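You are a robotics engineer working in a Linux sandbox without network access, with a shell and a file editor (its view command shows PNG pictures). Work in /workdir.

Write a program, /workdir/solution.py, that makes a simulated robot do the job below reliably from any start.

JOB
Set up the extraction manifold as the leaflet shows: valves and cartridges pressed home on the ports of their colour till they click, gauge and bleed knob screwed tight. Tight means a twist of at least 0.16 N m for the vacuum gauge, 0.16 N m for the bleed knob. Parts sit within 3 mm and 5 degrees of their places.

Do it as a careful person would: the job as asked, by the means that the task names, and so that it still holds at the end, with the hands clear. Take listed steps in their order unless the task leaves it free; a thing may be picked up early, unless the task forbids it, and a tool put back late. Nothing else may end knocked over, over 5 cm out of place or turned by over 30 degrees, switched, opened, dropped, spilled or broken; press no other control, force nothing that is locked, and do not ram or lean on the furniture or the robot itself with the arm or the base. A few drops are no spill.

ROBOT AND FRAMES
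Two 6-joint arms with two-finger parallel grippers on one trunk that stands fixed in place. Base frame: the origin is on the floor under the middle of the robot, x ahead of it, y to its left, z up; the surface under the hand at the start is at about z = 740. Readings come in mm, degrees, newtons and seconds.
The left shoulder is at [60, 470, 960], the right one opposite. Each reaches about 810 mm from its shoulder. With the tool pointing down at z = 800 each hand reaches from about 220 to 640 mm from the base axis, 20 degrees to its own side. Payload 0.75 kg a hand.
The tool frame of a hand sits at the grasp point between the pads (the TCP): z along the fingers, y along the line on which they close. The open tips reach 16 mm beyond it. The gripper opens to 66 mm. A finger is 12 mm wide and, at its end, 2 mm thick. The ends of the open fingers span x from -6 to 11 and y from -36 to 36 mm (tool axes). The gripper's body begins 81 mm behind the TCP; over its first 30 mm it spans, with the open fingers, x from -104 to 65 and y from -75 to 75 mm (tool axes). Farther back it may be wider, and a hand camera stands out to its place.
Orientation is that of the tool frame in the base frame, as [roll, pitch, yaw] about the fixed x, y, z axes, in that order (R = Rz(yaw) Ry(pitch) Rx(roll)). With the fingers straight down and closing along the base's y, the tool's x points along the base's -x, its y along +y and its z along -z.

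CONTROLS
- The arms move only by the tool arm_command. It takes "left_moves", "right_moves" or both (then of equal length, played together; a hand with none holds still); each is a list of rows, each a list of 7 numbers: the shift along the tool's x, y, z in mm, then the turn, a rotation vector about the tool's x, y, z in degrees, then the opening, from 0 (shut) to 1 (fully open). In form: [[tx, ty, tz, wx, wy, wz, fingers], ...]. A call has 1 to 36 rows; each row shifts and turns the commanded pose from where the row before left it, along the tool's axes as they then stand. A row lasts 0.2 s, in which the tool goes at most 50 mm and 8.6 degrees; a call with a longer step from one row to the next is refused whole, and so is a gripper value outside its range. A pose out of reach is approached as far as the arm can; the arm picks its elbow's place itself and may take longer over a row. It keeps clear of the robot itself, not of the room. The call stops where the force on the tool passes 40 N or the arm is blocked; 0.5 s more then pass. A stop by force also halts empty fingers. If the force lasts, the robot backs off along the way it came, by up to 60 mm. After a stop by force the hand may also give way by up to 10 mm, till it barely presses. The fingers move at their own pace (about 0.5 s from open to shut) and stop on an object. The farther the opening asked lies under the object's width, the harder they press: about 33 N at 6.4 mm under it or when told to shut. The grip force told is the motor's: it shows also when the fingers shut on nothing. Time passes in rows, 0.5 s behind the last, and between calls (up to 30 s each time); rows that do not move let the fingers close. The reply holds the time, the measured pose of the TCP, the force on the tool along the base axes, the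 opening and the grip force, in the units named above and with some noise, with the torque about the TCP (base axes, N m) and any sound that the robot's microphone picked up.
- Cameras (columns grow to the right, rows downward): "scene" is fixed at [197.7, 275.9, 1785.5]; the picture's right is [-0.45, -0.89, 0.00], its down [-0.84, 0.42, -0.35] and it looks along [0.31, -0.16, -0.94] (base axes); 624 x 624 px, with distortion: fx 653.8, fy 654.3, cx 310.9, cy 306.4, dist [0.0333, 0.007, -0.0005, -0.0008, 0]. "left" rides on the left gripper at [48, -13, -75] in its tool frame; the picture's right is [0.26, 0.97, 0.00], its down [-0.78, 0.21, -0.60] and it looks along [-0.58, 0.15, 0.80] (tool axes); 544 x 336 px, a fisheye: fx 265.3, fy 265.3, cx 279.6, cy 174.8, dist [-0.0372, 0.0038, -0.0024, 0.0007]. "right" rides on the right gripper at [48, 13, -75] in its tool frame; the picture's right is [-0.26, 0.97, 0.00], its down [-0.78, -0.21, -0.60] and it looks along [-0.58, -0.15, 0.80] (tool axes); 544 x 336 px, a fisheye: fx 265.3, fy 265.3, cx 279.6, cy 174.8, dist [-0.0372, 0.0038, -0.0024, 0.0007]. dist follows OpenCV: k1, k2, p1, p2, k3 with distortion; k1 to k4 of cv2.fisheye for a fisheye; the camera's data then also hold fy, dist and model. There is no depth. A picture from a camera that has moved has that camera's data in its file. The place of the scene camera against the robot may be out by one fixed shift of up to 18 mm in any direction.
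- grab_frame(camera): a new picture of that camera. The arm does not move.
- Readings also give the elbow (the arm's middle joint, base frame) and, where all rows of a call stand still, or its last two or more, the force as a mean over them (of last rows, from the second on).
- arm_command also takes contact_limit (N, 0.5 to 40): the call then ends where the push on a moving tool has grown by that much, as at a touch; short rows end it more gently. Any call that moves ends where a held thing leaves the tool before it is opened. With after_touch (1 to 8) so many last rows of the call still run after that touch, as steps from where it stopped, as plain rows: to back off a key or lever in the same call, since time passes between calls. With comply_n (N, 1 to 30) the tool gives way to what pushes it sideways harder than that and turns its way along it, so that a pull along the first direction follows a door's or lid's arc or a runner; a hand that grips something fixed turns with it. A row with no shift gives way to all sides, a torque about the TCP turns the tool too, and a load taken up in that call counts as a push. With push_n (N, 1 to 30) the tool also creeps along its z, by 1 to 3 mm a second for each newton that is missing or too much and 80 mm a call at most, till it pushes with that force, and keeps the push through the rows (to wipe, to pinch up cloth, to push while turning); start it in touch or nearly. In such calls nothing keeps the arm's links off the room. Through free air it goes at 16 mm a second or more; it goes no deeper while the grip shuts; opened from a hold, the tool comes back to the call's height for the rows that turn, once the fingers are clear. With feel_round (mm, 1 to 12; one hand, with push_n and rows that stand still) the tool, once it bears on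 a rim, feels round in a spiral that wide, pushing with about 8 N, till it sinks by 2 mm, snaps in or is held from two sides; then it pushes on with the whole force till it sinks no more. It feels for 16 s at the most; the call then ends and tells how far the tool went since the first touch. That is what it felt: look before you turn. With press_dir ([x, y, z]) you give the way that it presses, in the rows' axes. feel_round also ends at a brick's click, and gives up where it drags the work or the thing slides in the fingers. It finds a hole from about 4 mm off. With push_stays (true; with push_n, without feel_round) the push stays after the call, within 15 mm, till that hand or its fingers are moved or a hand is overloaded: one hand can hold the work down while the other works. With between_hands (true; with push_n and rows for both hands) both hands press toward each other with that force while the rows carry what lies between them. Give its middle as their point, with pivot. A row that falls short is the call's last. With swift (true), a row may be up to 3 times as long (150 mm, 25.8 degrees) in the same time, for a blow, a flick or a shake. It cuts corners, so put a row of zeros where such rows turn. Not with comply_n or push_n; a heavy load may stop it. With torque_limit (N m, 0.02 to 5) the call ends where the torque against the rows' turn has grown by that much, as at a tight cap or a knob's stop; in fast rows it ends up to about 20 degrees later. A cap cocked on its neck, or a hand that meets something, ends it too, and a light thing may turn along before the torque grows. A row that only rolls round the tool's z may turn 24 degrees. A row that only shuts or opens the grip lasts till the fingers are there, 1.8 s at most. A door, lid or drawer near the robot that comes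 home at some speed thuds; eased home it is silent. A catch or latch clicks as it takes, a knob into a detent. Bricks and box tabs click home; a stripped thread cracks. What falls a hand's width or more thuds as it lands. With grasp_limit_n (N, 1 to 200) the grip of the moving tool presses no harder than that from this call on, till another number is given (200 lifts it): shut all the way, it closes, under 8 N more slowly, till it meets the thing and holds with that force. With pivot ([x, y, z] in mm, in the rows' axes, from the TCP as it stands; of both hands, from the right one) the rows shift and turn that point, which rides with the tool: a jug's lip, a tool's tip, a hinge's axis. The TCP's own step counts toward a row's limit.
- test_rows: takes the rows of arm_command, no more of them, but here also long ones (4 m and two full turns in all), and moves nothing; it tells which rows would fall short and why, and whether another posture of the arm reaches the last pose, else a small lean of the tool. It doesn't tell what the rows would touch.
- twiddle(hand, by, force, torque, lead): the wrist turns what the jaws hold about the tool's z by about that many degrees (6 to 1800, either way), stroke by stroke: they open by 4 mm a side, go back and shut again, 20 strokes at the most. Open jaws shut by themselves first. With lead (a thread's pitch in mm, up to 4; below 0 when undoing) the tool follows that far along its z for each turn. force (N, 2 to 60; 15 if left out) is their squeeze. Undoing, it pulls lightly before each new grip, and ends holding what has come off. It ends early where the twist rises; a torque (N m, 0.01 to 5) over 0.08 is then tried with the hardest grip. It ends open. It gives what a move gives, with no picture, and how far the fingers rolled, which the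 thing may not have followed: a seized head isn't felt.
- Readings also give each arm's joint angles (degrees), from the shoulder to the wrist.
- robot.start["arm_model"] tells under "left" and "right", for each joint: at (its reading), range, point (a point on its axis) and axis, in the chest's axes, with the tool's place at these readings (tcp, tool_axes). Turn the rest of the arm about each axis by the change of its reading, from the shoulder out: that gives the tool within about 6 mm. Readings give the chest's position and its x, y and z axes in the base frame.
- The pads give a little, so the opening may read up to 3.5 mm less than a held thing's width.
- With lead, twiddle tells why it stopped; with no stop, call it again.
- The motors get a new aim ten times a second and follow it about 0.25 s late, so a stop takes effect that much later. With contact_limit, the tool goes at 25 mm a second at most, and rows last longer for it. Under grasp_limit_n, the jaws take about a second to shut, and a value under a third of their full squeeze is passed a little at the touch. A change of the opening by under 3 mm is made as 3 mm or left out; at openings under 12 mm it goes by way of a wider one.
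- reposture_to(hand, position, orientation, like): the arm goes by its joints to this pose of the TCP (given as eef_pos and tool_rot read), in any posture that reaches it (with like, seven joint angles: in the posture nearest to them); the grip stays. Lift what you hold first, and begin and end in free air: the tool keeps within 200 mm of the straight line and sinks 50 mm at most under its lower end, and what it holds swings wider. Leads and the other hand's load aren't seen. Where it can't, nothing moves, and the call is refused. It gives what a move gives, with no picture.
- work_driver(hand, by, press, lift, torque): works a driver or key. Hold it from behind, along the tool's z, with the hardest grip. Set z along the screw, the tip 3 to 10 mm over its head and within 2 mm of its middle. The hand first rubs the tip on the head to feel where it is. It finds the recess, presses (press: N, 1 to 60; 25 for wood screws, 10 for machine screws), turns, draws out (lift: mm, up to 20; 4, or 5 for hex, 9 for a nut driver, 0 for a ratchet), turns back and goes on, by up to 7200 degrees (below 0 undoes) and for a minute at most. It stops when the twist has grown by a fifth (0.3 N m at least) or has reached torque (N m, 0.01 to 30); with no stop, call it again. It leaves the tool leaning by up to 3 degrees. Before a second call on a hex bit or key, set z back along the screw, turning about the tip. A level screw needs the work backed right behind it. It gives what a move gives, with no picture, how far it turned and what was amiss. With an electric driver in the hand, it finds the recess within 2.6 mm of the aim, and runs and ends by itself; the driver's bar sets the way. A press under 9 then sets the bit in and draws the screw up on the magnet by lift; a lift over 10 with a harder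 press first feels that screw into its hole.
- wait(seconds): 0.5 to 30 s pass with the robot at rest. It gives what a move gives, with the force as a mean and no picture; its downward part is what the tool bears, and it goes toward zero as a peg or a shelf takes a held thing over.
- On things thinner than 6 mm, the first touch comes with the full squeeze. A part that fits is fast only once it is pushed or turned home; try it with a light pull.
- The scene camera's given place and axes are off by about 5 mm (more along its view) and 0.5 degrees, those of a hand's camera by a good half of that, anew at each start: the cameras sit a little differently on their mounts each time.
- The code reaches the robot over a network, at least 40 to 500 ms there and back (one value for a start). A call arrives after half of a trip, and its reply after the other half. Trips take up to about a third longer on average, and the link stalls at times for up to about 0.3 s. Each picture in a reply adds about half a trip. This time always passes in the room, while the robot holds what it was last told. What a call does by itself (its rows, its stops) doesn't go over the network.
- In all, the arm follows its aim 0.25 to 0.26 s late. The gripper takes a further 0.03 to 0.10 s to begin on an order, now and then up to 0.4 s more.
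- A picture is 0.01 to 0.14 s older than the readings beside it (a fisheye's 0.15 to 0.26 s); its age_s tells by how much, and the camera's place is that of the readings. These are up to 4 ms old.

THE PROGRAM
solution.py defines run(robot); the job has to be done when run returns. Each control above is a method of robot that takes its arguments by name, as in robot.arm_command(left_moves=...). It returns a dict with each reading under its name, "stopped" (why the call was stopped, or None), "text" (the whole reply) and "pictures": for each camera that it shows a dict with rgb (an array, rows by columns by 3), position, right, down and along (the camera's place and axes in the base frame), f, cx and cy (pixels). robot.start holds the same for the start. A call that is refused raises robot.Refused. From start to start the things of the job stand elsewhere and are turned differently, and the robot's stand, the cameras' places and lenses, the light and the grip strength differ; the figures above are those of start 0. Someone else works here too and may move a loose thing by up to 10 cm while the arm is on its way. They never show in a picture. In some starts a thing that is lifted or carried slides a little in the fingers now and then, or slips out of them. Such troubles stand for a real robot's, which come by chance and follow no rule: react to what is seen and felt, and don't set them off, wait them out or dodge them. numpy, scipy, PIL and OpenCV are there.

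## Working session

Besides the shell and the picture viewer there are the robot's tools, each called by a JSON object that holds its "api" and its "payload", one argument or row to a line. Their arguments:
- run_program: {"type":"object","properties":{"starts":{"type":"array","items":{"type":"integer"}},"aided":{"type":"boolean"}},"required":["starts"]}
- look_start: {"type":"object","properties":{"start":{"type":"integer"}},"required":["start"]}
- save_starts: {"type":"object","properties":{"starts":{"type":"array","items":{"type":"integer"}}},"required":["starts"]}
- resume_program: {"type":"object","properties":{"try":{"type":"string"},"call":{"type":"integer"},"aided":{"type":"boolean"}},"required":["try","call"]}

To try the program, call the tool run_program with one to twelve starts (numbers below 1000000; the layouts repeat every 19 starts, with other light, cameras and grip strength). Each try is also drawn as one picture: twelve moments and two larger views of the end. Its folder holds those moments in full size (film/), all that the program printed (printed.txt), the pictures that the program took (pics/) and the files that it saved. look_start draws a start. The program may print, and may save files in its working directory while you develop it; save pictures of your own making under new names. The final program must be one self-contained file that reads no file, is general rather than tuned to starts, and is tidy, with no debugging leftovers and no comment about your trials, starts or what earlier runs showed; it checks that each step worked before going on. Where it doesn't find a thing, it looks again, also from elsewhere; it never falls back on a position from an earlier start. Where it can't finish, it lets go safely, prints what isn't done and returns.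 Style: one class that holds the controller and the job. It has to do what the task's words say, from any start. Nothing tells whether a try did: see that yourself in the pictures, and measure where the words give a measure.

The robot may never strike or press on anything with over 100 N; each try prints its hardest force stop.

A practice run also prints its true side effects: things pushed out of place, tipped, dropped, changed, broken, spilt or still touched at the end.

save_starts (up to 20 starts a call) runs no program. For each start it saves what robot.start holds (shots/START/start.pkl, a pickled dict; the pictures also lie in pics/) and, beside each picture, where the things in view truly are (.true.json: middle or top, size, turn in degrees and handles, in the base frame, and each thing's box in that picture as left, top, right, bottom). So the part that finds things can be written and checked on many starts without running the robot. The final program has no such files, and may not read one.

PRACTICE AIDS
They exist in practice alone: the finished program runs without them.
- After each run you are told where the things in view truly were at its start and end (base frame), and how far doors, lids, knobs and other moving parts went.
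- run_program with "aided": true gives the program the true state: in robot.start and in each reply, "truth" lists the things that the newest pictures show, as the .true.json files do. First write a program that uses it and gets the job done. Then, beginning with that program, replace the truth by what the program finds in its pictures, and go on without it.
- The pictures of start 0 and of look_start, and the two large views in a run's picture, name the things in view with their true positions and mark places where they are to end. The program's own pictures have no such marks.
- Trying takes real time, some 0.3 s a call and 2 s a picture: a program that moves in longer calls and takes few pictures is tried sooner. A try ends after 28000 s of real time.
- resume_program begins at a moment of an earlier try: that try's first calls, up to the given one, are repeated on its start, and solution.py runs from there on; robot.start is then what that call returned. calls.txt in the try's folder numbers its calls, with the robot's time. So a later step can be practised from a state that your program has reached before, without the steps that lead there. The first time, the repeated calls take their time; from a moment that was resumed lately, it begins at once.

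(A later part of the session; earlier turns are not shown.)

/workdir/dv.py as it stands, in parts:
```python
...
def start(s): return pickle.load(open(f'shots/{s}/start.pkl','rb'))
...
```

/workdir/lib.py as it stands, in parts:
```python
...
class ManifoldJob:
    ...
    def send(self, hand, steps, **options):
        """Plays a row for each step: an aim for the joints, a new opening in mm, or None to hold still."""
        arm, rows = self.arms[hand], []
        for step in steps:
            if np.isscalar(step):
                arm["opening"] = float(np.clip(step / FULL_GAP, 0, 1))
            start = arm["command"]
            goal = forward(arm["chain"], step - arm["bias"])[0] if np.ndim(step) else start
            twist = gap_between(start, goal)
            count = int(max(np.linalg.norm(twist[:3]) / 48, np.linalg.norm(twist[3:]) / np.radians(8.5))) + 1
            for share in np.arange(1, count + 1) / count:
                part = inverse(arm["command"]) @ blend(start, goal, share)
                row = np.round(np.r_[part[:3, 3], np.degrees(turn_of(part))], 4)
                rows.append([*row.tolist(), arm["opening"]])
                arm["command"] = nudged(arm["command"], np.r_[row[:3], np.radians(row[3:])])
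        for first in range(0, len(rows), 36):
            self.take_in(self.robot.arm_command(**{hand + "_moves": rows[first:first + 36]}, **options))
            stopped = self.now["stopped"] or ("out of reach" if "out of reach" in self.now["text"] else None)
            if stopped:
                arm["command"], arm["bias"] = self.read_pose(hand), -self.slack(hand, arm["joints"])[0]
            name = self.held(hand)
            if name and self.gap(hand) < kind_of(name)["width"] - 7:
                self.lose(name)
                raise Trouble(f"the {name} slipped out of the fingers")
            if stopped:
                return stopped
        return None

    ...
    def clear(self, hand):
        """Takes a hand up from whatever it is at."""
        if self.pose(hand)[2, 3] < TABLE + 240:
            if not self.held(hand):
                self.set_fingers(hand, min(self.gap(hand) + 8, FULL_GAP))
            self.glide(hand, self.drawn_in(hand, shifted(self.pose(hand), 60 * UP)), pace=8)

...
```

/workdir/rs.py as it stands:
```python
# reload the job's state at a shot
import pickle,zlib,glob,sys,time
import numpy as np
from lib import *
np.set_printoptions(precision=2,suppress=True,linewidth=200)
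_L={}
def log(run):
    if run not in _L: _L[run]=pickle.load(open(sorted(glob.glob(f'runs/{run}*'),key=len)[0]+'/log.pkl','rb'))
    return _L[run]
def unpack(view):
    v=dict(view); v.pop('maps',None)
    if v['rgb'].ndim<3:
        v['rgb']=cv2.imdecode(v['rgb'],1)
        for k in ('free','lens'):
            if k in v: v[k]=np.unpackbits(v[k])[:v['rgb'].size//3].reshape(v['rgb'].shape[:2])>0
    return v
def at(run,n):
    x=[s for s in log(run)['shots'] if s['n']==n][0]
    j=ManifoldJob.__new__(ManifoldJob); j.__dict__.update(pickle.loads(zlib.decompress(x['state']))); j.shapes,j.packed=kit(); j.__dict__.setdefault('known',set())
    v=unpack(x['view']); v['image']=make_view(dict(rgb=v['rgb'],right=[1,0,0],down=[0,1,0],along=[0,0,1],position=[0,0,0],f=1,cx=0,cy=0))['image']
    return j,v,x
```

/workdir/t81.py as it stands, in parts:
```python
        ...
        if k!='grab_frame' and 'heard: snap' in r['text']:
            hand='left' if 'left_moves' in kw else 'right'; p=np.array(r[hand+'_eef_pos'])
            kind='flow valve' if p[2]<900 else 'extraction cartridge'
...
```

```bash
cd /workdir; sed -n 291,540p p_job.py
```

```text
                    self.press(hand, self.goal_for(hand, base, self.place_on(name, base) - 0.5 * UP), push)
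            self.look(hand, *marks)
            if height() < -0.75 * hold["entry"] and np.linalg.norm((self.place_on(name, base) - mouth)[:2]) < 6:
                return
        raise Trouble(f"the {name} does not go into its place")

    def lower(self, hand, base, seat):
        """Lets the held thing down its guide until it rests on its seat."""
        name = self.held(hand)
        for height in (40, 12, 3, -3):
            if self.place_on(name, base)[2] > seat[2] + height + 2:
                aim = np.append(self.place_on(name, base)[:2] + np.array(seat[:2]), 2 * seat[2] + 2 * height) / 2
                self.glide(hand, self.goal_for(hand, base, aim), pace=6)

    def let_go(self, hand, base):
        name, hold = self.held(hand), self.holds[hand]
        self.press(hand, self.pose(hand), 0)
        self.hand_to(name, base, doubt(0.8, 1.5))
        self.loosen("lid" if self.is_plugged(name) else base or name, PLAY)
        self.set_fingers(hand, hold["width"] + hold["spare"])
        self.withdraw(hand, slant=self.is_plugged(name))

    def withdraw(self, hand, slant=False):
        start = self.pose(hand)
        self.glide(hand, self.drawn_in(hand, shifted(start, -55 * start[:3, 2] if slant else 45 * UP)), pace=8)
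        self.glide(hand, self.drawn_in(hand, backed_off(start, 100)), opening=FULL_GAP)

    def put_back(self, hand):
        """Returns the held thing to where it was taken from; if that fails, the next call finds it a bare spot."""
        name, hold = self.held(hand), self.holds[hand]
        base, local, marks = hold["home"]
        self.add("home", base, upright(local[:3, 3], yaw_of(local)), doubt(0.1, 0.1))
        hold["to"] = hold["from"] + yaw_of(self.pose("home"))
        if base:
            hold["home"] = None, upright(self.bare_spot(hand, name), yaw_of(self.pose("home"))), []
            self.set_in(hand, "home", UP * GUIDES.get(base, TIP), [mark for mark in marks if mark != name])
        else:
            self.travel(hand, backed_off(self.goal_for(hand, "home", (0, 0, 0)), 70))
        self.lower(hand, "home", np.zeros(3))
        self.let_go(hand, base)

    def spot(self, hand, name, marks, fall=0.0):
        """Measures a thing that was put down, from other sides too if it is not seen at once. It may have stuck in its fall."""
        heading = heading_of(self.pose(hand))
        for side in (0, 25, -25):
            if side:
                top = carry(self.pose(name), UP * height_of(self.shapes[name]))
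                self.travel(hand, backed_off(pinch_pose(top, heading + side, 28), 100))
            view = self.snap(hand)
            for mark in marks:
                self.measure(view, mark, leeway=2 * PLAY)
            if self.measure(view, name, 0.55, leeway=doubt([2.0, 2.0, max(2.0, fall / 2)], 2.0)):
                return True
        return False

    def check(self, hand, name, base, seat, marks):
        """Objects unless a thing that was let go over its seat is seen to stand upright on it."""
        local = self.nodes[name]["local"]
        self.add(name, base, upright(seat, 180 * np.rint(yaw_of(local) / 180)), doubt([1.2, 1.2, 0.3], [0.5, 0.5, 0.8]))
        if not self.spot(hand, name, marks, local[2, 3] - seat[2]):
            self.unsure.append(f"the {name} could not be seen in its place")
        local = self.nodes[name]["local"]
        miss = local[:3, 3] - seat
        if np.linalg.norm(miss[:2]) > 5 or miss[2] > 3 or np.linalg.norm(local[:2, 2]) > np.radians(6):
            raise Trouble(f"the {name} does not sit right")

    # ------------------------------------------------------------ the leaflet's steps

    def put(self, name, base, seat, depth):
        """Stands a thing on a seat that lies so deep in its guide."""
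        hand, mouth, marks = "left", seat + depth * UP, ["tank", base][:1 + (base != "tank")]
        self.fetch(hand, name, base, mouth, depth)
        self.set_in(hand, base, mouth, marks)
        self.lower(hand, base, seat)
        self.let_go(hand, base)
        self.check(hand, name, base, seat, marks)

    def screw(self, name):
        """Sets the knob or gauge on its stud and turns it, stroke by stroke, till it stands against the slipping pads."""
        hand, kind, mouth = "right", kind_of(name), np.append(STUDS[name][:2], THREAD_TOP)
        if self.nodes[name]["parent"] != "tank":
            self.fetch(hand, name, "tank", mouth, kind["entry"])
            self.set_in(hand, "tank", mouth, ["tank"])
            self.press(hand, self.pose(hand), 0)
            self.hand_to(name, "tank", doubt([0.5, 0.5, 1.5], 1.0))
        lean, last, first = self.arc(hand, name)
        gap, origin = kind["width"] + 7, self.pose(name)[:3, 3]

        def at(heading):
            """Aims a little toward where the stud was at first, so that the strokes don't walk the tank away."""
            place = self.pose(name)[:3, 3]
            return pinch_pose(place + ((origin - place) * [0.5, 0.5, 0]).clip(-2, 2) + UP * kind["at"], heading, lean)

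        def sweep(a, b):
            return [at(heading) for heading in np.linspace(a, b, 2 + int(abs(b - a) / 7.4))[1:]]

        def stroke(squeeze, span):
            """Goes back open and turns forward. Gives the twist that the arm feels at the end."""
            back = sweep(heading_of(self.pose(hand)), last + span)
            stopped = self.follow(hand, [gap, *back, None, 0, *sweep(last + span, last)], relax=False, grasp_limit_n=squeeze)
            return [] if stopped else [self.now[hand + "_wrist_torque"][2]]

        def height():
            self.loosen("tank", doubt([0.4, 0.4, 0], [0, 0, 0.25]))
            self.loosen(name, doubt([0.1, 0.1, 0.8], 0.2))
            if not any(name in self.look(hand, "tank", name) for _ in range(2)):
                self.clear(hand)
                if not self.spot(hand, name, ["tank"]):
                    self.lose(name)
                raise Trouble(f"the {name} is not seen on its stud")
            return self.place_on(name, "tank")[2] - THREAD_FOOT

        self.set_fingers(hand, gap)
        if np.linalg.norm(carry(self.pose(hand), PINCH) - carry(at(last), PINCH)) > 30:
            self.travel(hand, backed_off(at(last), 70))
            self.expect(hand, "tank")
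            self.glide(hand, at(last), pace=8)
        self.follow(hand, sweep(heading_of(self.pose(hand)), first))
        left, running = height(), []
        for _ in range(int(950 / (first - last))):
            before = left
            running += sum((stroke(12, first - last) for _ in range(4)), [])
            left = height()
            print(name, round(left, 1), np.round(running[-4:], 2).tolist(), self.true(name))
            if before < 1.2:
                break
        if left > 2.5:
            raise Trouble(f"the {name} does not run down its thread")
        twists = []
        for count in range(1, 25):
            twists += stroke(SQUEEZE[name], min(first - last, 40))
            if len(twists) > 2 and np.median(twists[-3:]) - np.median(running[:10]) > TIGHT:
                break
            if count % 4 == 0:
                height()
        else:
            self.unsure.append(f"the {name} could not be felt to be tight")
        print(name, "firm", np.round(twists - np.median(running[:10]), 2).tolist(), self.true(name))
        self.set_fingers(hand, gap)
        self.loosen("tank", PLAY)
        self.withdraw(hand)
        self.look(hand, "tank")

    def plug(self, name):
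        """Presses a valve or cartridge home; one that the right hand can't take there, it leaves in the blue port for the left."""
        colour, part = name.split()

        def socket(colour):
            return ("lid", np.array([PORTS[colour], 0, LID_TOP])) if part == "valve" else (colour + " valve", VALVE_TOP * UP)

        hand = "left" if PORTS[colour] < 0 else "right"
        if hand == "left" and self.held(hand) != name and not self.is_plugged(name):
            base, mouth = socket("blue")
            self.fetch("right", name, base, mouth, TIP)
            self.holds["right"]["entry"] *= 2 if part == "valve" else 1  # a loose valve would tip out of the port's mouth
            self.set_in("right", base, mouth, ["lid"])
            self.let_go("right", base)
            self.spot("right", name, ["lid"])
        base, mouth = socket(colour)
        self.fetch(hand, name, base, mouth, TIP)
        clicks = self.clicks
        self.set_in(hand, base, mouth, ["lid"])
        for _ in range(2):
            foot, aside = self.place_on(name, base), np.zeros(3)
            for push in range(11, 38, 3):
                if self.clicks > clicks:
                    break
                goal = self.goal_for(hand, base, (*foot[:2], self.place_on(name, base)[2] - 1))
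                self.press(hand, goal, push, aside)
                aside = (aside + 0.6 * (carry(goal, PINCH) - carry(self.pose(hand), PINCH)) * [1, 1, 0]).clip(-2, 2)
                print("push", push, self.now[hand + "_contact_force"], self.place_on(name, base) - mouth, aside)
            self.press(hand, self.pose(hand), 0)
            self.look(hand, "lid")
            if self.clicks > clicks:
                self.trim(hand, self.goal_for(hand, base, mouth - TIP * UP), within=0.8, tries=3)  # the click may leave it leaning
                self.let_go(hand, base)
                self.add(name, base, frame(mouth - TIP * UP), doubt(0.2, 0.3))
                return
            self.glide(hand, self.goal_for(hand, base, (*mouth[:2], self.place_on(name, base)[2] + 2)), pace=4)
        self.let_go(hand, base)
        self.spot(hand, name, ["lid"])
        raise Trouble(f"the {name} did not click")

    def steps(self):
        """What the leaflet asks for, in its order: a description and how to do it."""
        steps = [("rack into the tank", self.put, "rack", "tank", FLOOR * UP, RIM - FLOOR)]
        for number, x in enumerate(sorted(PORTS.values(), reverse=True)):
            steps.append((f"vial {number + 1} into the rack", self.put_vial, f"vial {number + 1}", x))
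        steps += [(f"{name} screwed tight", self.screw, name) for name in ("knob", "gauge")]
        steps.append(("lid onto the tank", self.put, "lid", "tank", (RIM - LID_LIP) * UP, LID_LIP))
        return steps + [(f"{colour} {part} pressed home", self.plug, f"{colour} {part}")
                        for part in ("valve", "cartridge") for colour in ("yellow", "red", "green", "blue")]

    def put_vial(self, name, x):
        along = np.sign((inverse(self.pose("tank")) @ self.pose("rack"))[0, 0])
        self.put(name, "rack", np.array([x * along, 0, HOLE_FLOOR]), RACK_TOP - 1.5 - HOLE_FLOOR)

    def clear(self, hand):
        """Takes a hand up from whatever it is at."""
        if self.pose(hand)[2, 3] < TABLE + 240:
            if not self.held(hand):
                self.set_fingers(hand, min(self.gap(hand) + 8, FULL_GAP))
            self.glide(hand, self.drawn_in(hand, shifted(self.pose(hand), 60 * UP)), pace=8)

    def recover(self, afresh):
        """After trouble: takes the hands clear, looks for what is missing, and for a fresh start puts back what they hold."""
        for hand in HANDS:
            self.clear(hand)
        for name in sorted(self.lost):
            self.seek(name)
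            self.lost.remove(name)
        for hand in HANDS:
            if afresh and self.held(hand):
                self.put_back(hand)

    def attempt(self, action, *arguments):
        """Does a step, with several tries. Tells whether it worked."""
        for count in range(TRIES):
            try:
                if count:
                    self.recover(afresh=count % 2 == 0)
                action(*arguments)
                return True
            except (Trouble, self.robot.Refused) as trouble:
                print(f"Trouble: {trouble}.")
        return False

    def leave(self):
        """Puts back what is still held and takes the hands away."""
        self.lost.clear()
        for hand in HANDS:
            self.clear(hand)
            if self.held(hand):
                self.put_back(hand)
            self.park(hand)

    def work(self):
        steps = [("finding the parts", self.survey), *self.steps()]
        while steps and self.attempt(*steps[0][1:]):
            print(f"Done: {steps.pop(0)[0]}.")
        self.attempt(self.leave)
        for remark in self.unsure:
            print(f"Not confirmed: {remark}.")
        print("Not done: " + "; ".join(step[0] for step in steps) + "." if steps else "The manifold is set up.")
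```

```bash
cd /workdir; cat t86.py; python3 t86.py 046_start220 92 100 left "" 2>&1 | cut -c1-260 | head -40; python3 t86.py 046_start230 76 83 left "" 2>&1 | cut -c1-260 | head -40
```

```text
from rs import *
run,a,b,hand=sys.argv[1],int(sys.argv[2]),int(sys.argv[3]),sys.argv[4]
for n,k,kw,r in log(run)['calls']:
    if a<=n<=b and k!='grab_frame':
        T=[(*np.int32(t['centre']).tolist(),t['yaw'],t['tilt']) for t in r.get('truth',[]) if sys.argv[5] in t['name']]
        print(n,len(kw.get(hand+'_moves',[])),r['time'],r[hand+'_eef_pos'],r[hand+'_tool_rot'],r[hand+'_contact_force'],r[hand+'_finger_gap'],np.round(r[hand+'_joint angles'],1)[[0,1,3,4,5]],(r['stopped'] or '')[:40],T[:2])
92 3 250.1 [750.8, 338.6, 781.8] [-176.5, 46.7, -174.2] [-7.0, 1.8, -0.8] 26.0 [ 13.8  61.6  54.6 -31.4  20.9]  [(367, 318, 781, -61.0, 0), (599, 404, 782, -125.0, 0)]
93 1 251.3 [750.8, 338.3, 781.9] [-176.3, 46.7, -174.0] [-0.5, -1.0, 0.4] 13.6 [ 13.8  61.5  54.5 -31.   20.9]  [(367, 318, 781, -61.0, 0), (599, 404, 782, -125.0, 0)]
95 8 254.4 [747.0, 338.0, 782.9] [-176.5, 45.3, -174.4] [13.8, -3.9, -7.4] 13.6 [ 13.8  60.9  54.9 -28.   22.2]  [(367, 318, 781, -61.0, 0), (599, 404, 782, -125.0, 0)]
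97 36 257.4 [736.3, 340.8, 785.7] [-177.1, 43.2, -174.6] [-0.5, 0.2, -1.4] 13.6 [ 13.8  58.6  58.  -26.6  23.4] stopped in row 8 (left hand): the force  [(367, 318, 781, -61.0, 0), (599, 404, 782, -125.0, 0)]
98 36 265.6 [698.2, 316.2, 900.5] [-177.6, 41.6, -175.4] [18.5, -5.7, -6.0] 13.6 [ 17.2  41.8  66.5 -21.9  33.5]  [(367, 318, 781, -61.0, 0), (599, 404, 782, -125.0, 0)]
99 36 273.6 [534.2, 128.9, 935.3] [-179.9, 45.1, -176.1] [-7.6, 8.5, -4.5] 13.6 [ 46.5  30.8  80.8 -48.1  47.1]  [(367, 318, 781, -61.0, 0), (599, 404, 782, -125.0, 0)]
100 19 278.2 [493.5, 81.7, 947.6] [180.0, 46.3, -175.9] [0.9, -0.2, -2.2] 13.6 [ 54.   31.8  77.2 -49.2  54.1]  [(367, 318, 781, -61.0, 0), (599, 404, 782, -125.0, 0)]
76 4 196.0 [746.0, 350.7, 778.9] [178.4, 54.9, -153.2] [4.5, -1.5, -2.0] 24.2 [ 20.   69.2  43.8 -62.5  43.9]  [(387, 349, 781, -70.0, 0), (500, 450, 782, -73.0, 0)]
77 1 197.0 [745.8, 350.5, 778.8] [178.2, 54.5, -153.3] [-11.1, 4.6, 1.3] 13.6 [ 20.   69.3  43.4 -61.7  44.2]  [(387, 349, 781, -70.0, 0), (500, 450, 782, -73.0, 0)]
79 22 199.5 [737.9, 364.9, 783.1] [173.8, 54.4, -152.7] [-10.0, 2.8, 1.9] 13.6 [ 20.   69.2  42.7 -61.5  49.5] stopped in row 8 (left hand): the force  [(387, 349, 781, -70.0, 0), (500, 450, 782, -73.0, 0)]
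81 36 207.8 [620.9, 259.1, 915.1] [174.0, 53.7, -164.4] [10.4, -6.7, -7.2] 13.6 [ 33.6  36.5  79.8 -63.8  48.8]  [(387, 349, 781, -70.0, 0), (500, 450, 782, -73.0, 0)]
82 27 213.7 [490.4, 91.7, 943.2] [175.3, 54.1, -179.6] [1.5, -1.3, -3.4] 13.6 [ 55.8  31.2  83.6 -62.7  53.7]  [(387, 349, 781, -70.0, 0), (500, 450, 782, -73.0, 0)]
```

```bash
cd /workdir; cat sm.py; cat t79.py; python3 t79.py 044 2>&1 | cut -c1-260
```

```text
# python3 sm.py 035 [starts] : summary
import sys,glob,re
for d in sorted(glob.glob(f'runs/{sys.argv[1]}_start*'),key=lambda d:int(d.split('start')[1])):
    if sys.argv[2:] and d.split('start')[1] not in sys.argv[2:]: continue
    T=open(d+'/printed.txt').read().split('\n'); out=[]; n=0; marks=[]
    for l in T:
        m=re.match(r'\s*\[(\d+)\]',l)
        if m: n=int(m[1])
        if l.startswith('== MARK'): marks.append(l.split('call ')[1].split()[0])
        if l.startswith('Trouble') or 'Error' in l or 'left the tool' in l or 'thud' in l or 'crack' in l: out.append(f'{n}:{l.strip()[:90] if not l.strip().startswith("[") else re.sub(r"^.*stopped=","",l)[:90]}')
    out=[o for i,o in enumerate(out) if not('left the tool' in o and any('left the tool' in p for p in out[max(0,i-2):i]))][:14]
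    print(d.split('/')[1],'marks',' '.join(marks)); [print('    ',o) for o in out]
# end state from the last truth: offsets of valves and cartridges from their ports
from rs import *
import rs
for d in sorted(glob.glob(f'runs/{sys.argv[1]}_*'),key=lambda d:int(d.split('start')[1])):
    run=d.split('/')[1]
    try: T=log(run)['calls'][-1][3]['truth']
    except Exception: continue
    rs._L.clear()
    lid=[t for t in T if t['name']=='manifold lid']; C=sorted([t for t in T if t['name'] in('flow valve','extraction cartridge')],key=lambda t:(t['name'],-t['centre'][1]))
    if not lid or lid[0]['centre'][2]<850: continue
    c=np.array(lid[0]['centre']); P=[75,35,-35,-75]
    print(run[4:],'lid',lid[0]['yaw'],lid[0]['tilt'],' '.join(f"({t['centre'][0]-c[0]:.0f},{t['centre'][1]-c[1]-min(P,key=lambda p:abs(t['centre'][1]-c[1]-p)):.0f},{t['centre'][2]-c[2]:.0f};{t['tilt']})" for t in C))
print(T[0])
start191 lid -90.0 0 (0,0,49;1) (0,0,49;0) (1,0,49;0) (1,0,48;0) (0,0,5;0) (0,0,5;0) (1,0,4;0) (1,0,4;0)
start193 lid -91.0 0 (2,0,49;0) (1,0,49;0) (0,0,49;0) (-4,-1,49;4) (2,0,4;0) (1,0,5;0) (0,0,5;0) (-2,0,5;3)
start194 lid -89.0 0 (-4,-195,-71;0) (-23,-236,-71;0) (-42,-278,-71;0) (-61,-320,-71;0) (-23,-10,7;90) (-68,-216,-93;0) (-88,-257,-93;0) (-107,-299,-93;0)
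start196 lid -91.0 0 (0,0,49;0) (0,0,49;0) (-1,0,48;0) (-1,0,49;1) (1,0,5;0) (0,0,5;0) (-1,0,4;0) (-1,0,4;0)
start199 lid -90.0 0 (-1,0,49;0) (0,0,49;0) (0,0,49;0) (0,0,48;1) (-1,0,4;0) (0,0,5;0) (0,0,4;0) (0,0,4;0)
start200 lid -90.0 0 (-1,0,49;0) (0,0,49;0) (0,0,48;0) (1,0,48;1) (-1,0,4;0) (0,0,4;0) (0,0,4;0) (0,0,4;1)
start202 lid -90.0 0 (0,0,49;0) (0,0,49;0) (0,0,49;0) (0,-3,49;3) (0,0,4;0) (0,0,4;0) (0,0,4;0) (0,-1,5;2)
start203 lid -89.0 0 (-1,0,49;1) (-1,0,49;0) (0,0,49;0) (0,-1,49;1) (-1,0,5;0) (-1,0,5;0) (0,0,4;0) (0,0,4;0)
start205 lid -91.0 0 (0,0,49;0) (0,0,49;0) (-1,0,49;0) (-1,0,49;2) (1,0,4;0) (0,0,5;0) (-1,0,5;0) (-1,0,4;0)
{'name': 'vial rack', 'centre': [535.0, 69.0, 792.0], 'size': [196.0, 76.0, 82.0], 'yaw': -90.0, 'tilt': 0, 'foot_top_z': [751.0, 833.0]}
```

```bash
cd /workdir; cat > t98.py <<'E'
# time series of tilt for the parts at one port
from rs import *
run=sys.argv[1]; y=float(sys.argv[2]) if sys.argv[2:] else -5
last=None
for n,k,kw,r in log(run)['calls']:
    T=[t for t in r.get('truth',[]) if t['name'] in('flow valve','extraction cartridge') and abs(t['centre'][1]-y)<12 and abs(t['centre'][0]-535)<15 and 850<t['centre'][2]<925]
    s=[(t['name'][:4],*t['centre'],t['tilt']) for t in T]
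    snap='snap' in r['text']
    if (r.get('truth') and s and s!=last) or snap:
        print(n,k[:4],r['time'],'SNAP' if snap else '',r['right_finger_gap'],s if s!=last else ''); 
        if s: last=s
E
python3 t98.py 044_start193 | tail -50; python3 t98.py 044_start202 | tail -22
```

```text
430 arm_ 1068.3  15.9 [('flow', 532.0, -4.0, 883.0, 1)]
418 arm_ 1004.2  15.9 [('flow', 536.0, -6.0, 886.0, 1)]
420 arm_ 1006.9  15.9 [('flow', 536.0, -6.0, 875.0, 1)]
422 arm_ 1008.6  15.9 [('flow', 536.0, -6.0, 873.0, 1)]
423 arm_ 1009.9  15.9 [('flow', 537.0, -4.0, 874.0, 1)]
424 arm_ 1011.7  15.9 [('flow', 535.0, -6.0, 866.0, 2)]
427 arm_ 1014.9  32.9 [('flow', 535.0, -6.0, 862.0, 0)]
445 arm_ 1058.5  65.9 [('flow', 535.0, -6.0, 863.0, 0)]
447 arm_ 1066.7  65.9 [('flow', 534.0, -6.0, 867.0, 1)]
448 arm_ 1074.6  65.9 [('flow', 535.0, -6.0, 870.0, 1)]
450 arm_ 1077.2  65.9 [('flow', 535.0, -6.0, 889.0, 1)]
478 arm_ 1118.1 SNAP 65.9 []
506 arm_ 1176.4  15.9 [('flow', 535.0, -6.0, 884.0, 1)]
508 arm_ 1178.9  15.9 [('flow', 532.0, -6.0, 875.0, 2)]
510 arm_ 1180.8  15.9 [('flow', 535.0, -6.0, 876.0, 2)]
511 arm_ 1182.1  15.9 [('flow', 536.0, -6.0, 875.0, 2)]
512 arm_ 1183.3  15.9 [('flow', 534.0, -7.0, 870.0, 2)]
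513 arm_ 1184.8  15.9 [('flow', 534.0, -6.0, 866.0, 2)]Traceback (most recent call last):
  File "/workdir/t98.py", line 10, in <module>
    print(n,k[:4],r['time'],'SNAP' if snap else '',r['right_finger_gap'],s if s!=last else '');
                  ~^^^^^^^^
KeyError: 'time'
Traceback (most recent call last):
  File "/workdir/t98.py", line 10, in <module>
    print(n,k[:4],r['time'],'SNAP' if snap else '',r['right_finger_gap'],s if s!=last else '');
                  ~^^^^^^^^
KeyError: 'time'
```

```bash
cd /workdir; sed -i "s/r\['time'\]/r.get('time')/; s/r\['right_finger_gap'\]/r.get('right_finger_gap')/; s/r\['text'\]/r.get('text','')/" t98.py; python3 t98.py 044_start193 | tail -32; python3 t98.py 044_start202 | tail -16
```

```text
805 arm_ 1765.8  14.6 [('flow', 533.0, -5.0, 863.0, 3), ('extr', 535.0, -3.0, 914.0, 4)]
807 arm_ 1768.8  14.6 [('flow', 533.0, -5.0, 863.0, 5), ('extr', 535.0, -3.0, 912.0, 2)]
808 arm_ 1770.4  14.6 [('flow', 533.0, -4.0, 863.0, 6), ('extr', 535.0, -3.0, 912.0, 2)]
810 arm_ 1772.5  14.6 [('flow', 533.0, -4.0, 863.0, 5), ('extr', 535.0, -3.0, 912.0, 2)]
811 arm_ 1773.6  31.6 [('flow', 533.0, -5.0, 863.0, 4), ('extr', 534.0, -4.0, 912.0, 1)]
832 arm_ 1823.7  65.6 [('flow', 533.0, -5.0, 863.0, 3), ('extr', 535.0, -3.0, 912.0, 2)]
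834 arm_ 1831.9  65.6 [('flow', 532.0, -3.0, 863.0, 3), ('extr', 535.0, -1.0, 916.0, 2)]
836 arm_ 1834.5  65.6 [('flow', 532.0, -3.0, 863.0, 2)]
840 arm_ 1842.5  65.6 [('flow', 532.0, -4.0, 863.0, 2)]
853 arm_ 1859.2  65.6 [('flow', 532.0, -4.0, 863.0, 1)]
857 arm_ 1865.8 SNAP 65.6 
902 arm_ 1948.7  15.0 [('flow', 531.0, -5.0, 863.0, 1)]
908 arm_ 1957.4  15.0 [('flow', 531.0, -5.0, 863.0, 0)]
911 arm_ 1962.3 SNAP 15.0 
915 arm_ 1967.0  15.0 [('flow', 532.0, -5.0, 863.0, 0)]
916 arm_ 1968.2  15.0 [('flow', 531.0, -4.0, 863.0, 0)]
944 arm_ 2019.8  15.0 [('flow', 531.0, -4.0, 863.0, 0), ('extr', 532.0, -4.0, 917.0, 2)]
946 arm_ 2021.5  15.0 [('flow', 531.0, -5.0, 863.0, 3), ('extr', 531.0, -5.0, 915.0, 2)]
947 arm_ 2022.8  15.0 [('flow', 532.0, -5.0, 863.0, 3), ('extr', 531.0, -4.0, 915.0, 2)]
949 arm_ 2025.3  15.0 [('flow', 532.0, -5.0, 863.0, 2), ('extr', 531.0, -4.0, 915.0, 2)]
951 arm_ 2028.2  15.0 [('flow', 532.0, -5.0, 863.0, 3), ('extr', 531.0, -4.0, 913.0, 2)]
952 arm_ 2029.8  15.0 [('flow', 532.0, -5.0, 863.0, 2), ('extr', 531.0, -4.0, 913.0, 2)]
954 arm_ 2033.1  15.0 [('flow', 531.0, -5.0, 863.0, 3), ('extr', 530.0, -5.0, 912.0, 2)]
957 arm_ 2036.9  15.0 [('flow', 531.0, -5.0, 863.0, 4), ('extr', 530.0, -5.0, 911.0, 2)]
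958 arm_ 2038.5  15.0 [('flow', 531.0, -5.0, 863.0, 5), ('extr', 529.0, -5.0, 911.0, 2)]
959 arm_ 2040.2  15.0 [('flow', 531.0, -5.0, 863.0, 4), ('extr', 529.0, -5.0, 911.0, 2)]
960 arm_ 2041.8  15.0 [('flow', 531.0, -5.0, 863.0, 4), ('extr', 529.0, -5.0, 911.0, 1)]
961 arm_ 2043.5 SNAP 15.0 [('flow', 531.0, -5.0, 863.0, 4), ('extr', 528.0, -6.0, 907.0, 3)]
962 arm_ 2045.1  15.0 [('flow', 531.0, -5.0, 863.0, 4), ('extr', 528.0, -6.0, 907.0, 4)]
964 arm_ 2046.9  15.0 [('flow', 532.0, -5.0, 863.0, 4), ('extr', 529.0, -6.0, 907.0, 4)]
965 arm_ 2048.2  15.0 [('flow', 532.0, -5.0, 863.0, 3), ('extr', 529.0, -6.0, 907.0, 4)]
966 arm_ 2049.4  15.0 [('flow', 532.0, -4.0, 863.0, 3), ('extr', 530.0, -5.0, 907.0, 4)]
900 arm_ 1915.0  14.8 [('flow', 537.0, -6.0, 863.0, 0), ('extr', 536.0, -6.0, 917.0, 1)]
901 arm_ 1916.2  14.8 [('flow', 537.0, -6.0, 863.0, 0), ('extr', 537.0, -6.0, 917.0, 1)]
902 arm_ 1917.5  14.8 [('flow', 536.0, -5.0, 863.0, 1), ('extr', 536.0, -5.0, 915.0, 1)]
903 arm_ 1918.8  14.8 [('flow', 536.0, -5.0, 863.0, 1), ('extr', 537.0, -5.0, 915.0, 1)]
904 arm_ 1920.4  14.8 [('flow', 535.0, -6.0, 863.0, 2), ('extr', 536.0, -6.0, 914.0, 1)]
905 arm_ 1922.1  14.8 [('flow', 535.0, -6.0, 863.0, 2), ('extr', 535.0, -6.0, 913.0, 1)]
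908 arm_ 1926.0  14.8 [('flow', 535.0, -6.0, 862.0, 0), ('extr', 535.0, -7.0, 911.0, 1)]
909 arm_ 1927.7  14.8 [('flow', 535.0, -6.0, 862.0, 1), ('extr', 535.0, -7.0, 911.0, 2)]
910 arm_ 1929.3  14.8 [('flow', 535.0, -6.0, 862.0, 1), ('extr', 535.0, -7.0, 910.0, 2)]
911 arm_ 1931.0  14.8 [('flow', 535.0, -6.0, 862.0, 3), ('extr', 534.0, -8.0, 910.0, 1)]
912 arm_ 1932.7  14.8 [('flow', 535.0, -7.0, 862.0, 3), ('extr', 534.0, -8.0, 908.0, 1)]
913 arm_ 1934.3 SNAP 14.8 [('flow', 535.0, -7.0, 862.0, 3), ('extr', 534.0, -8.0, 907.0, 2)]
914 arm_ 1936.0  14.8 [('flow', 534.0, -6.0, 863.0, 2), ('extr', 534.0, -8.0, 907.0, 2)]
916 arm_ 1937.7  14.8 [('flow', 535.0, -6.0, 863.0, 1), ('extr', 534.0, -8.0, 907.0, 2)]
917 arm_ 1939.2  14.8 [('flow', 535.0, -5.0, 864.0, 1), ('extr', 534.0, -6.0, 908.0, 3)]
919 arm_ 1942.1  31.8 [('flow', 535.0, -5.0, 863.0, 2), ('extr', 535.0, -7.0, 907.0, 3)]
```

```bash
cd /workdir; for s in 193 202 205; do for y in 35 105 145; do echo "== $s $y"; python3 t98.py 044_start$s $y | grep -v "SNAP [0-9.]* *\(\[\]\)\?$" | grep extr | tail -7; done; done | cut -c1-150
```

```text
== 193 35
950 arm_ 2026.5  15.0 [('flow', 533.0, 36.0, 863.0, 0), ('extr', 532.0, 35.0, 907.0, 1)]
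959 arm_ 2040.2  15.0 [('flow', 533.0, 36.0, 863.0, 0), ('extr', 532.0, 35.0, 907.0, 0)]
960 arm_ 2041.8  15.0 [('flow', 533.0, 35.0, 863.0, 0), ('extr', 532.0, 35.0, 907.0, 0)]
961 arm_ 2043.5 SNAP 15.0 [('flow', 532.0, 35.0, 863.0, 0), ('extr', 532.0, 35.0, 907.0, 0)]
964 arm_ 2046.9  15.0 [('flow', 533.0, 35.0, 863.0, 0), ('extr', 533.0, 35.0, 907.0, 0)]
965 arm_ 2048.2  15.0 [('flow', 533.0, 36.0, 863.0, 0), ('extr', 533.0, 35.0, 907.0, 0)]
966 arm_ 2049.4  15.0 [('flow', 534.0, 36.0, 863.0, 0), ('extr', 534.0, 36.0, 907.0, 0)]
== 193 105
914 arm_ 1965.6  15.0 [('flow', 535.0, 105.0, 863.0, 0), ('extr', 534.0, 105.0, 907.0, 0)]
915 arm_ 1967.0  15.0 [('flow', 535.0, 105.0, 863.0, 0), ('extr', 535.0, 105.0, 907.0, 0)]
916 arm_ 1968.2  15.0 [('flow', 534.0, 106.0, 863.0, 0), ('extr', 534.0, 106.0, 907.0, 0)]
961 arm_ 2043.5 SNAP 15.0 [('flow', 534.0, 106.0, 863.0, 0), ('extr', 534.0, 105.0, 907.0, 0)]
962 arm_ 2045.1  15.0 [('flow', 534.0, 105.0, 863.0, 0), ('extr', 534.0, 105.0, 907.0, 0)]
964 arm_ 2046.9  15.0 [('flow', 535.0, 105.0, 863.0, 0), ('extr', 535.0, 105.0, 907.0, 0)]
965 arm_ 2048.2  15.0 [('flow', 535.0, 106.0, 863.0, 0), ('extr', 535.0, 106.0, 907.0, 0)]
== 193 145
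917 arm_ 1969.9  15.0 [('flow', 535.0, 146.0, 862.0, 0), ('extr', 535.0, 146.0, 907.0, 0)]
948 arm_ 2024.0  15.0 [('flow', 535.0, 146.0, 862.0, 0), ('extr', 535.0, 145.0, 907.0, 0)]
950 arm_ 2026.5  15.0 [('flow', 535.0, 146.0, 862.0, 0), ('extr', 535.0, 146.0, 907.0, 0)]
958 arm_ 2038.5  15.0 [('flow', 535.0, 146.0, 862.0, 0), ('extr', 535.0, 145.0, 907.0, 0)]
961 arm_ 2043.5 SNAP 15.0 [('flow', 535.0, 145.0, 862.0, 0), ('extr', 535.0, 145.0, 907.0, 0)]
964 arm_ 2046.9  15.0 [('flow', 535.0, 145.0, 863.0, 0), ('extr', 535.0, 145.0, 907.0, 0)]
965 arm_ 2048.2  15.0 [('flow', 536.0, 146.0, 862.0, 0), ('extr', 536.0, 146.0, 907.0, 0)]
== 202 35
853 arm_ 1836.7  31.8 [('flow', 536.0, 34.0, 862.0, 0), ('extr', 536.0, 34.0, 907.0, 2)]
871 arm_ 1876.3  14.8 [('flow', 536.0, 34.0, 862.0, 0), ('extr', 536.0, 34.0, 907.0, 1)]
899 arm_ 1913.7  14.8 [('flow', 536.0, 34.0, 862.0, 0), ('extr', 536.0, 34.0, 907.0, 0)]
904 arm_ 1920.4  14.8 [('flow', 535.0, 34.0, 862.0, 0), ('extr', 535.0, 34.0, 907.0, 0)]
915 grab None  None [('flow', 535.0, 34.0, 863.0, 0), ('extr', 535.0, 34.0, 907.0, 0)]
917 arm_ 1939.2  14.8 [('flow', 535.0, 36.0, 864.0, 0), ('extr', 535.0, 36.0, 908.0, 0)]
919 arm_ 1942.1  31.8 [('flow', 535.0, 36.0, 862.0, 0), ('extr', 535.0, 36.0, 907.0, 0)]
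== 202 105
761 arm_ 1654.5  14.8 [('flow', 536.0, 104.0, 862.0, 0), ('extr', 536.0, 104.0, 907.0, 0)]
790 arm_ 1719.3  65.9 [('flow', 536.0, 104.0, 862.0, 0), ('extr', 536.0, 105.0, 907.0, 0)]
791 arm_ 1727.2  65.9 [('flow', 536.0, 104.0, 862.0, 0), ('extr', 536.0, 104.0, 907.0, 0)]
911 arm_ 1931.0  14.8 [('flow', 535.0, 104.0, 862.0, 0), ('extr', 535.0, 104.0, 907.0, 0)]
915 grab None  None [('flow', 535.0, 104.0, 863.0, 0), ('extr', 535.0, 104.0, 907.0, 0)]
917 arm_ 1939.2  14.8 [('flow', 535.0, 106.0, 863.0, 0), ('extr', 535.0, 106.0, 907.0, 0)]
919 arm_ 1942.1  31.8 [('flow', 535.0, 106.0, 862.0, 0), ('extr', 535.0, 106.0, 907.0, 0)]
== 202 145
903 arm_ 1918.8  14.8 [('flow', 536.0, 144.0, 862.0, 0), ('extr', 536.0, 145.0, 907.0, 0)]
904 arm_ 1920.4  14.8 [('flow', 536.0, 144.0, 862.0, 0), ('extr', 536.0, 144.0, 907.0, 0)]
911 arm_ 1931.0  14.8 [('flow', 536.0, 144.0, 862.0, 0), ('extr', 535.0, 144.0, 907.0, 0)]
912 arm_ 1932.7  14.8 [('flow', 535.0, 144.0, 862.0, 0), ('extr', 535.0, 144.0, 907.0, 0)]
916 arm_ 1937.7  14.8 [('flow', 535.0, 144.0, 863.0, 0), ('extr', 535.0, 144.0, 907.0, 0)]
917 arm_ 1939.2  14.8 [('flow', 535.0, 146.0, 863.0, 0), ('extr', 535.0, 146.0, 907.0, 1)]
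919 arm_ 1942.1  31.8 [('flow', 535.0, 146.0, 862.0, 0), ('extr', 535.0, 146.0, 907.0, 0)]
== 205 35
858 arm_ 2129.0  14.9 [('flow', 534.0, 35.0, 863.0, 2), ('extr', 533.0, 35.0, 911.0, 0)]
860 arm_ 2132.9  14.9 [('flow', 534.0, 35.0, 863.0, 2), ('extr', 533.0, 35.0, 910.0, 0)]
861 arm_ 2134.8 SNAP 14.9 [('flow', 534.0, 34.0, 863.0, 2), ('extr', 533.0, 34.0, 907.0, 0)]
862 arm_ 2136.8  14.9 [('flow', 534.0, 34.0, 863.0, 1), ('extr', 533.0, 34.0, 907.0, 0)]
891 arm_ 2197.8  14.9 [('flow', 534.0, 34.0, 863.0, 1), ('extr', 534.0, 34.0, 907.0, 0)]
904 arm_ 2218.2  14.9 [('flow', 534.0, 34.0, 863.0, 0), ('extr', 534.0, 34.0, 907.0, 0)]
910 arm_ 2228.3  14.9 [('flow', 533.0, 34.0, 863.0, 0), ('extr', 533.0, 34.0, 907.0, 0)]
== 205 105
861 arm_ 2134.8 SNAP 14.9 [('flow', 535.0, 104.0, 863.0, 0), ('extr', 535.0, 105.0, 907.0, 0)]
862 arm_ 2136.8  14.9 [('flow', 535.0, 105.0, 863.0, 0), ('extr', 535.0, 105.0, 907.0, 0)]
864 arm_ 2139.5  14.9 [('flow', 535.0, 104.0, 863.0, 0), ('extr', 535.0, 104.0, 907.0, 0)]
865 arm_ 2140.8  31.9 [('flow', 535.0, 104.0, 863.0, 0), ('extr', 534.0, 104.0, 907.0, 0)]
905 arm_ 2220.1  14.9 [('flow', 535.0, 104.0, 863.0, 0), ('extr', 535.0, 104.0, 907.0, 0)]
906 arm_ 2222.0  14.9 [('flow', 535.0, 104.0, 863.0, 0), ('extr', 534.0, 104.0, 907.0, 0)]
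910 arm_ 2228.3  14.9 [('flow', 534.0, 104.0, 863.0, 0), ('extr', 534.0, 104.0, 907.0, 0)]
== 205 145
864 arm_ 2139.5  14.9 [('flow', 535.0, 144.0, 862.0, 0), ('extr', 534.0, 144.0, 907.0, 1)]
889 arm_ 2195.4  14.9 [('flow', 535.0, 144.0, 862.0, 0), ('extr', 535.0, 144.0, 907.0, 1)]
901 arm_ 2213.5  14.9 [('flow', 535.0, 144.0, 862.0, 0), ('extr', 535.0, 144.0, 907.0, 0)]
910 arm_ 2228.3  14.9 [('flow', 534.0, 144.0, 863.0, 0), ('extr', 534.0, 144.0, 907.0, 0)]
911 arm_ 2229.8  14.9 [('flow', 535.0, 144.0, 863.0, 0), ('extr', 535.0, 144.0, 907.0, 0)]
912 arm_ 2231.3  14.9 [('flow', 535.0, 144.0, 863.0, 0), ('extr', 534.0, 144.0, 907.0, 0)]
914 arm_ 2234.5  31.9 [('flow', 535.0, 144.0, 862.0, 0), ('extr', 534.0, 144.0, 907.0, 0)]
```

```bash
cd /workdir; cat > t99.py <<'E'
# how far the hand rose after each grip
from rs import *
import rs
for d in sorted(glob.glob(f'runs/{sys.argv[1]}_*'),key=lambda d:int(d.split('start')[1])):
    run=d.split('/')[1]
    try: C=[c for c in log(run)['calls'] if c[1]=='arm_command']
    except Exception: continue
    rs._L.clear(); out=[]
    for a,b in zip(C,C[1:]):
        h='left' if 'left_moves' in a[2] else 'right'
        if a[2].get('grasp_limit_n')==200 and len(a[2][h+'_moves'])==1 and h+'_moves' in b[2] and len(b[2][h+'_moves'])<30:
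            v=np.subtract(b[3][h+'_eef_pos'],a[3][h+'_eef_pos']); out.append(f"{a[3][h+'_finger_gap']:.0f}:{v[2]:.0f}/{np.hypot(*v[:2]):.0f}{'!' if b[3]['stopped'] else ''}")
    print(run[9:],' '.join(out))
E
python3 t99.py 044; python3 t99.py 046
```

```text
190 15:19/3 21:19/1 21:20/1 21:21/0 21:19/1
191 15:18/1 20:18/0 21:19/0 21:17/1 20:18/1 25:17/0 42:14/1 14:16/1 16:17/2 16:18/4 16:19/1 16:19/1 15:17/3 15:15/3 15:18/3 15:18/2
192 15:20/1 20:21/3 20:20/2 21:20/1 20:22/0 25:13/1 43:18/2
193 15:17/1 21:19/2 21:18/1 21:16/0 21:17/1 25:15/1 42:15/0 14:2/7! 16:19/2 16:20/1 16:17/3 16:18/1 15:19/1 15:20/1 15:17/1 15:19/1
194 15:18/0 21:18/1 20:17/0 21:18/1 21:17/0 25:13/2 43:11/2 43:11/2 14:13/2 16:17/2 0:0/1 0:0/1 0:0/1 0:0/0 0:-0/1
196 15:19/0 21:19/1 21:19/1 21:19/1 21:17/1 25:17/24 42:21/16 14:16/0 16:17/1 16:18/1 16:17/1 16:18/0 15:19/1 15:16/2 15:16/2 15:18/2
199 15:15/2 21:19/2 21:16/1 21:15/2 21:16/19 25:14/2 42:17/1 14:2/3 14:16/1 16:17/0 16:20/1 16:18/5 16:17/1 15:18/1 15:16/3 15:17/1 15:18/2
200 15:18/1 21:19/1 21:19/1 21:16/0 21:17/0 25:18/1 43:18/1 14:14/1 16:19/1 16:21/2 16:19/1 16:21/0 15:20/2 15:20/0 15:20/1 15:22/2
202 15:19/1 20:18/2 20:20/1 21:19/2 21:21/2 25:14/23 42:19/0 14:16/1 16:19/0 16:19/0 16:18/3 16:18/1 15:19/1 15:20/1 15:18/1 15:20/1
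203 15:18/1 21:19/2 21:18/1 20:21/1 20:17/1 25:16/0 43:14/1 14:18/1 16:17/2 16:19/2 16:16/2 16:18/2 15:17/1 15:18/3 15:14/1 15:15/1
205 15:18/1 21:18/1 21:18/2 21:18/0 21:16/1 25:15/2 43:14/1 14:16/1 16:19/1 16:19/1 16:18/2 16:19/1 15:20/2 15:18/0 15:18/1 15:20/1
208 15:18/1 21:20/1 20:20/1 21:19/0 21:19/0 25:15/2
208 14:16/1
211 14:5/16!
214 14:13/0
220 14:1/4
224 14:15/1
230 14:4/16!
```

```bash
cd /workdir; cat > t100.py <<'E'
# the calls round the lid's lift
from rs import *
import rs
for run in sys.argv[1:]:
    C=[c for c in log(run)['calls'] if c[1]=='arm_command']; rs._L.clear()
    for i,a in enumerate(C):
        if a[2].get('grasp_limit_n')==200 and 'left_moves' in a[2] and len(a[2]['left_moves'])==1 and 12.5<a[3]['left_finger_gap']<14.2:
            print(run)
            for n,k,kw,r in C[i:i+4]:
                print(' ',n,len(kw['left_moves']) if 'left_moves' in kw else '-',r['time'],r['left_eef_pos'],r['left_tool_rot'],r['left_contact_force'],r['left_wrist_torque'],np.round(r['left_joint angles'],1)[[0,1,3,4,5]],(r['stopped'] or '')[:150])
E
python3 t100.py 046_start211 044_start193 044_start199 046_start214 046_start208 | cut -c1-330; python3 -c "
import pickle;s=pickle.load(open('shots/0/start.pkl','rb'));print(s['arm_model']['left']['range'])"
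```

```text
046_start211
  82 1 202.5 [746.2, 350.4, 782.4] [178.2, 54.8, -153.2] [-2.9, 1.4, -0.1] [0.03, -0.17, -0.1] [ 20.1  69.   43.3 -62.   44.4] 
  84 22 205.2 [738.6, 365.0, 787.1] [173.5, 54.6, -152.7] [-6.4, 1.6, 0.4] [0.1, 0.1, 0.07] [ 20.1  69.   42.6 -61.5  49.9] stopped in row 9 (left hand): the arm was blocked; the commanded pose is now the measured one
  86 36 213.3 [622.1, 265.3, 917.4] [173.7, 53.7, -163.8] [11.6, -6.1, -7.3] [-0.17, 0.09, -0.11] [ 33.1  36.3  79.8 -63.6  49.3] 
  87 28 219.5 [489.1, 90.8, 945.7] [174.8, 54.5, -179.8] [-0.8, 2.3, -4.1] [-0.12, 0.01, -0.21] [ 56.1  31.2  83.4 -62.8  54.4] 
044_start193
  388 1 975.1 [760.4, 365.2, 787.5] [-175.8, 45.4, 170.8] [-9.8, 0.4, 1.3] [-0.15, -0.37, -0.05] [ 6.8 61.8 52.1 16.2 21.6] 
  390 22 978.0 [753.2, 364.3, 789.2] [-175.2, 41.8, 170.2] [8.1, -1.0, -2.7] [-0.13, 0.21, -0.06] [ 6.7 61.3 51.  15.1 27. ] stopped in row 10 (left hand): the arm was blocked; the commanded pose is now the measured one
  392 36 981.0 [729.9, 367.2, 792.5] [-175.6, 37.4, 169.3] [-12.4, 1.2, -0.3] [0.07, 0.11, -0.03] [ 6.7 57.  57.2 14.  29.6] stopped in row 10 (left hand): the force on the tool passed its limit at 40 N (the readings are from after the stop); the commanded pose is now the me
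  393 36 989.0 [687.4, 334.4, 908.6] [-175.2, 36.7, 170.9] [17.8, -2.9, -5.2] [0.0, 0.22, 0.0] [11.  39.1 67.8  6.2 36.5] 
044_start199
  383 1 892.3 [733.0, 364.4, 779.3] [-174.7, 43.0, -164.4] [6.9, -1.4, -0.1] [0.12, 0.2, 0.13] [ 13.   58.5  59.6 -35.6  24.9] 
  385 8 895.0 [729.9, 363.6, 781.4] [-175.3, 41.7, -164.9] [10.1, -2.0, -9.9] [0.1, 0.16, 0.14] [ 13.1  58.   59.4 -32.9  26.3] 
  387 36 897.6 [720.2, 365.6, 781.0] [-176.5, 39.0, -165.1] [-7.0, 2.4, 1.1] [0.0, 0.19, 0.11] [ 13.1  56.9  60.5 -29.6  29. ] stopped in row 8 (left hand): the force on the tool passed its limit at 40 N (the readings are from after the stop); the commanded pose is now the mea
  388 36 902.9 [712.0, 366.5, 888.5] [-176.6, 38.6, -165.9] [0.9, 0.9, 0.5] [-0.04, 0.05, 0.04] [ 13.1  45.2  61.3 -21.6  38.9] stopped in row 21 (left hand): the held thing left the tool; the commanded pose is now the measured one
044_start199
  413 1 952.5 [708.2, 369.4, 779.0] [-175.8, 31.4, -166.3] [3.8, -0.7, -0.1] [0.08, 0.08, 0.02] [ 11.5  56.6  58.4 -15.5  35.6] 
  415 8 955.1 [707.4, 369.2, 794.6] [-175.9, 30.9, -166.4] [-7.9, 1.6, -5.2] [-0.1, -0.21, -0.01] [ 11.5  55.   58.1 -14.5  37.8] 
  417 36 963.4 [598.3, 217.4, 932.2] [-176.8, 30.9, -171.4] [5.6, -2.6, -7.9] [-0.17, -0.09, -0.06] [ 30.5  33.4  71.  -21.1  50.8] 
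  418 23 968.6 [517.0, 74.2, 954.2] [-177.7, 31.2, -175.9] [6.0, -8.0, -0.7] [0.08, 0.16, 0.08] [ 48.2  38.1  58.4 -25.5  63.7] 
046_start214
  80 1 224.3 [743.9, 367.4, 783.8] [-175.0, 42.6, 166.4] [-11.4, -0.2, -0.6] [-0.07, -0.27, 0.11] [ 5.5 59.8 55.8 25.4 24.8] 
  82 8 227.3 [743.5, 367.3, 796.6] [-175.0, 42.0, 166.4] [0.5, 0.0, -5.9] [0.06, 0.09, -0.03] [ 5.6 58.4 55.6 23.5 26.8] 
  84 36 236.0 [629.1, 243.2, 932.7] [-177.3, 41.6, 174.4] [13.3, -5.0, -7.0] [-0.14, -0.09, -0.1] [ 25.   30.4  80.4 -20.4  30.2] 
  85 27 242.2 [500.8, 80.5, 961.5] [-178.2, 42.3, -175.1] [-0.5, -1.6, -2.8] [0.14, 0.13, 0.16] [ 52.2  31.8  72.5 -41.4  55.7] 
046_start208
  80 1 200.6 [763.7, 326.5, 783.8] [-179.7, 60.1, 178.8] [1.6, -0.9, -0.3] [0.08, 0.01, 0.2] [ 14.7  63.   59.1 -97.9  11.4] 
  82 8 203.3 [764.2, 326.4, 799.8] [180.0, 60.0, 178.6] [2.0, -0.2, -4.5] [-0.01, 0.06, -0.1] [ 14.7  61.1  59.6 -89.9  11.4] 
  84 36 211.5 [638.2, 210.7, 937.6] [-179.6, 60.4, 178.8] [12.4, -6.3, -7.3] [-0.09, 0.12, -0.16] [ 32.2  33.1  85.3 -79.8  26.6] 
  85 29 217.9 [468.8, 61.3, 968.1] [-178.5, 60.9, -179.9] [-1.6, 1.4, -3.3] [-0.04, 0.17, -0.04] [ 59.8  28.6  87.  -72.   51.2] 
[[-175.0, 175.0], [-104.0, 70.0], [0.0, 0.0], [2.0, 178.0], [-175.0, 175.0], [-105.0, 126.0], [-175.0, 175.0]]
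```

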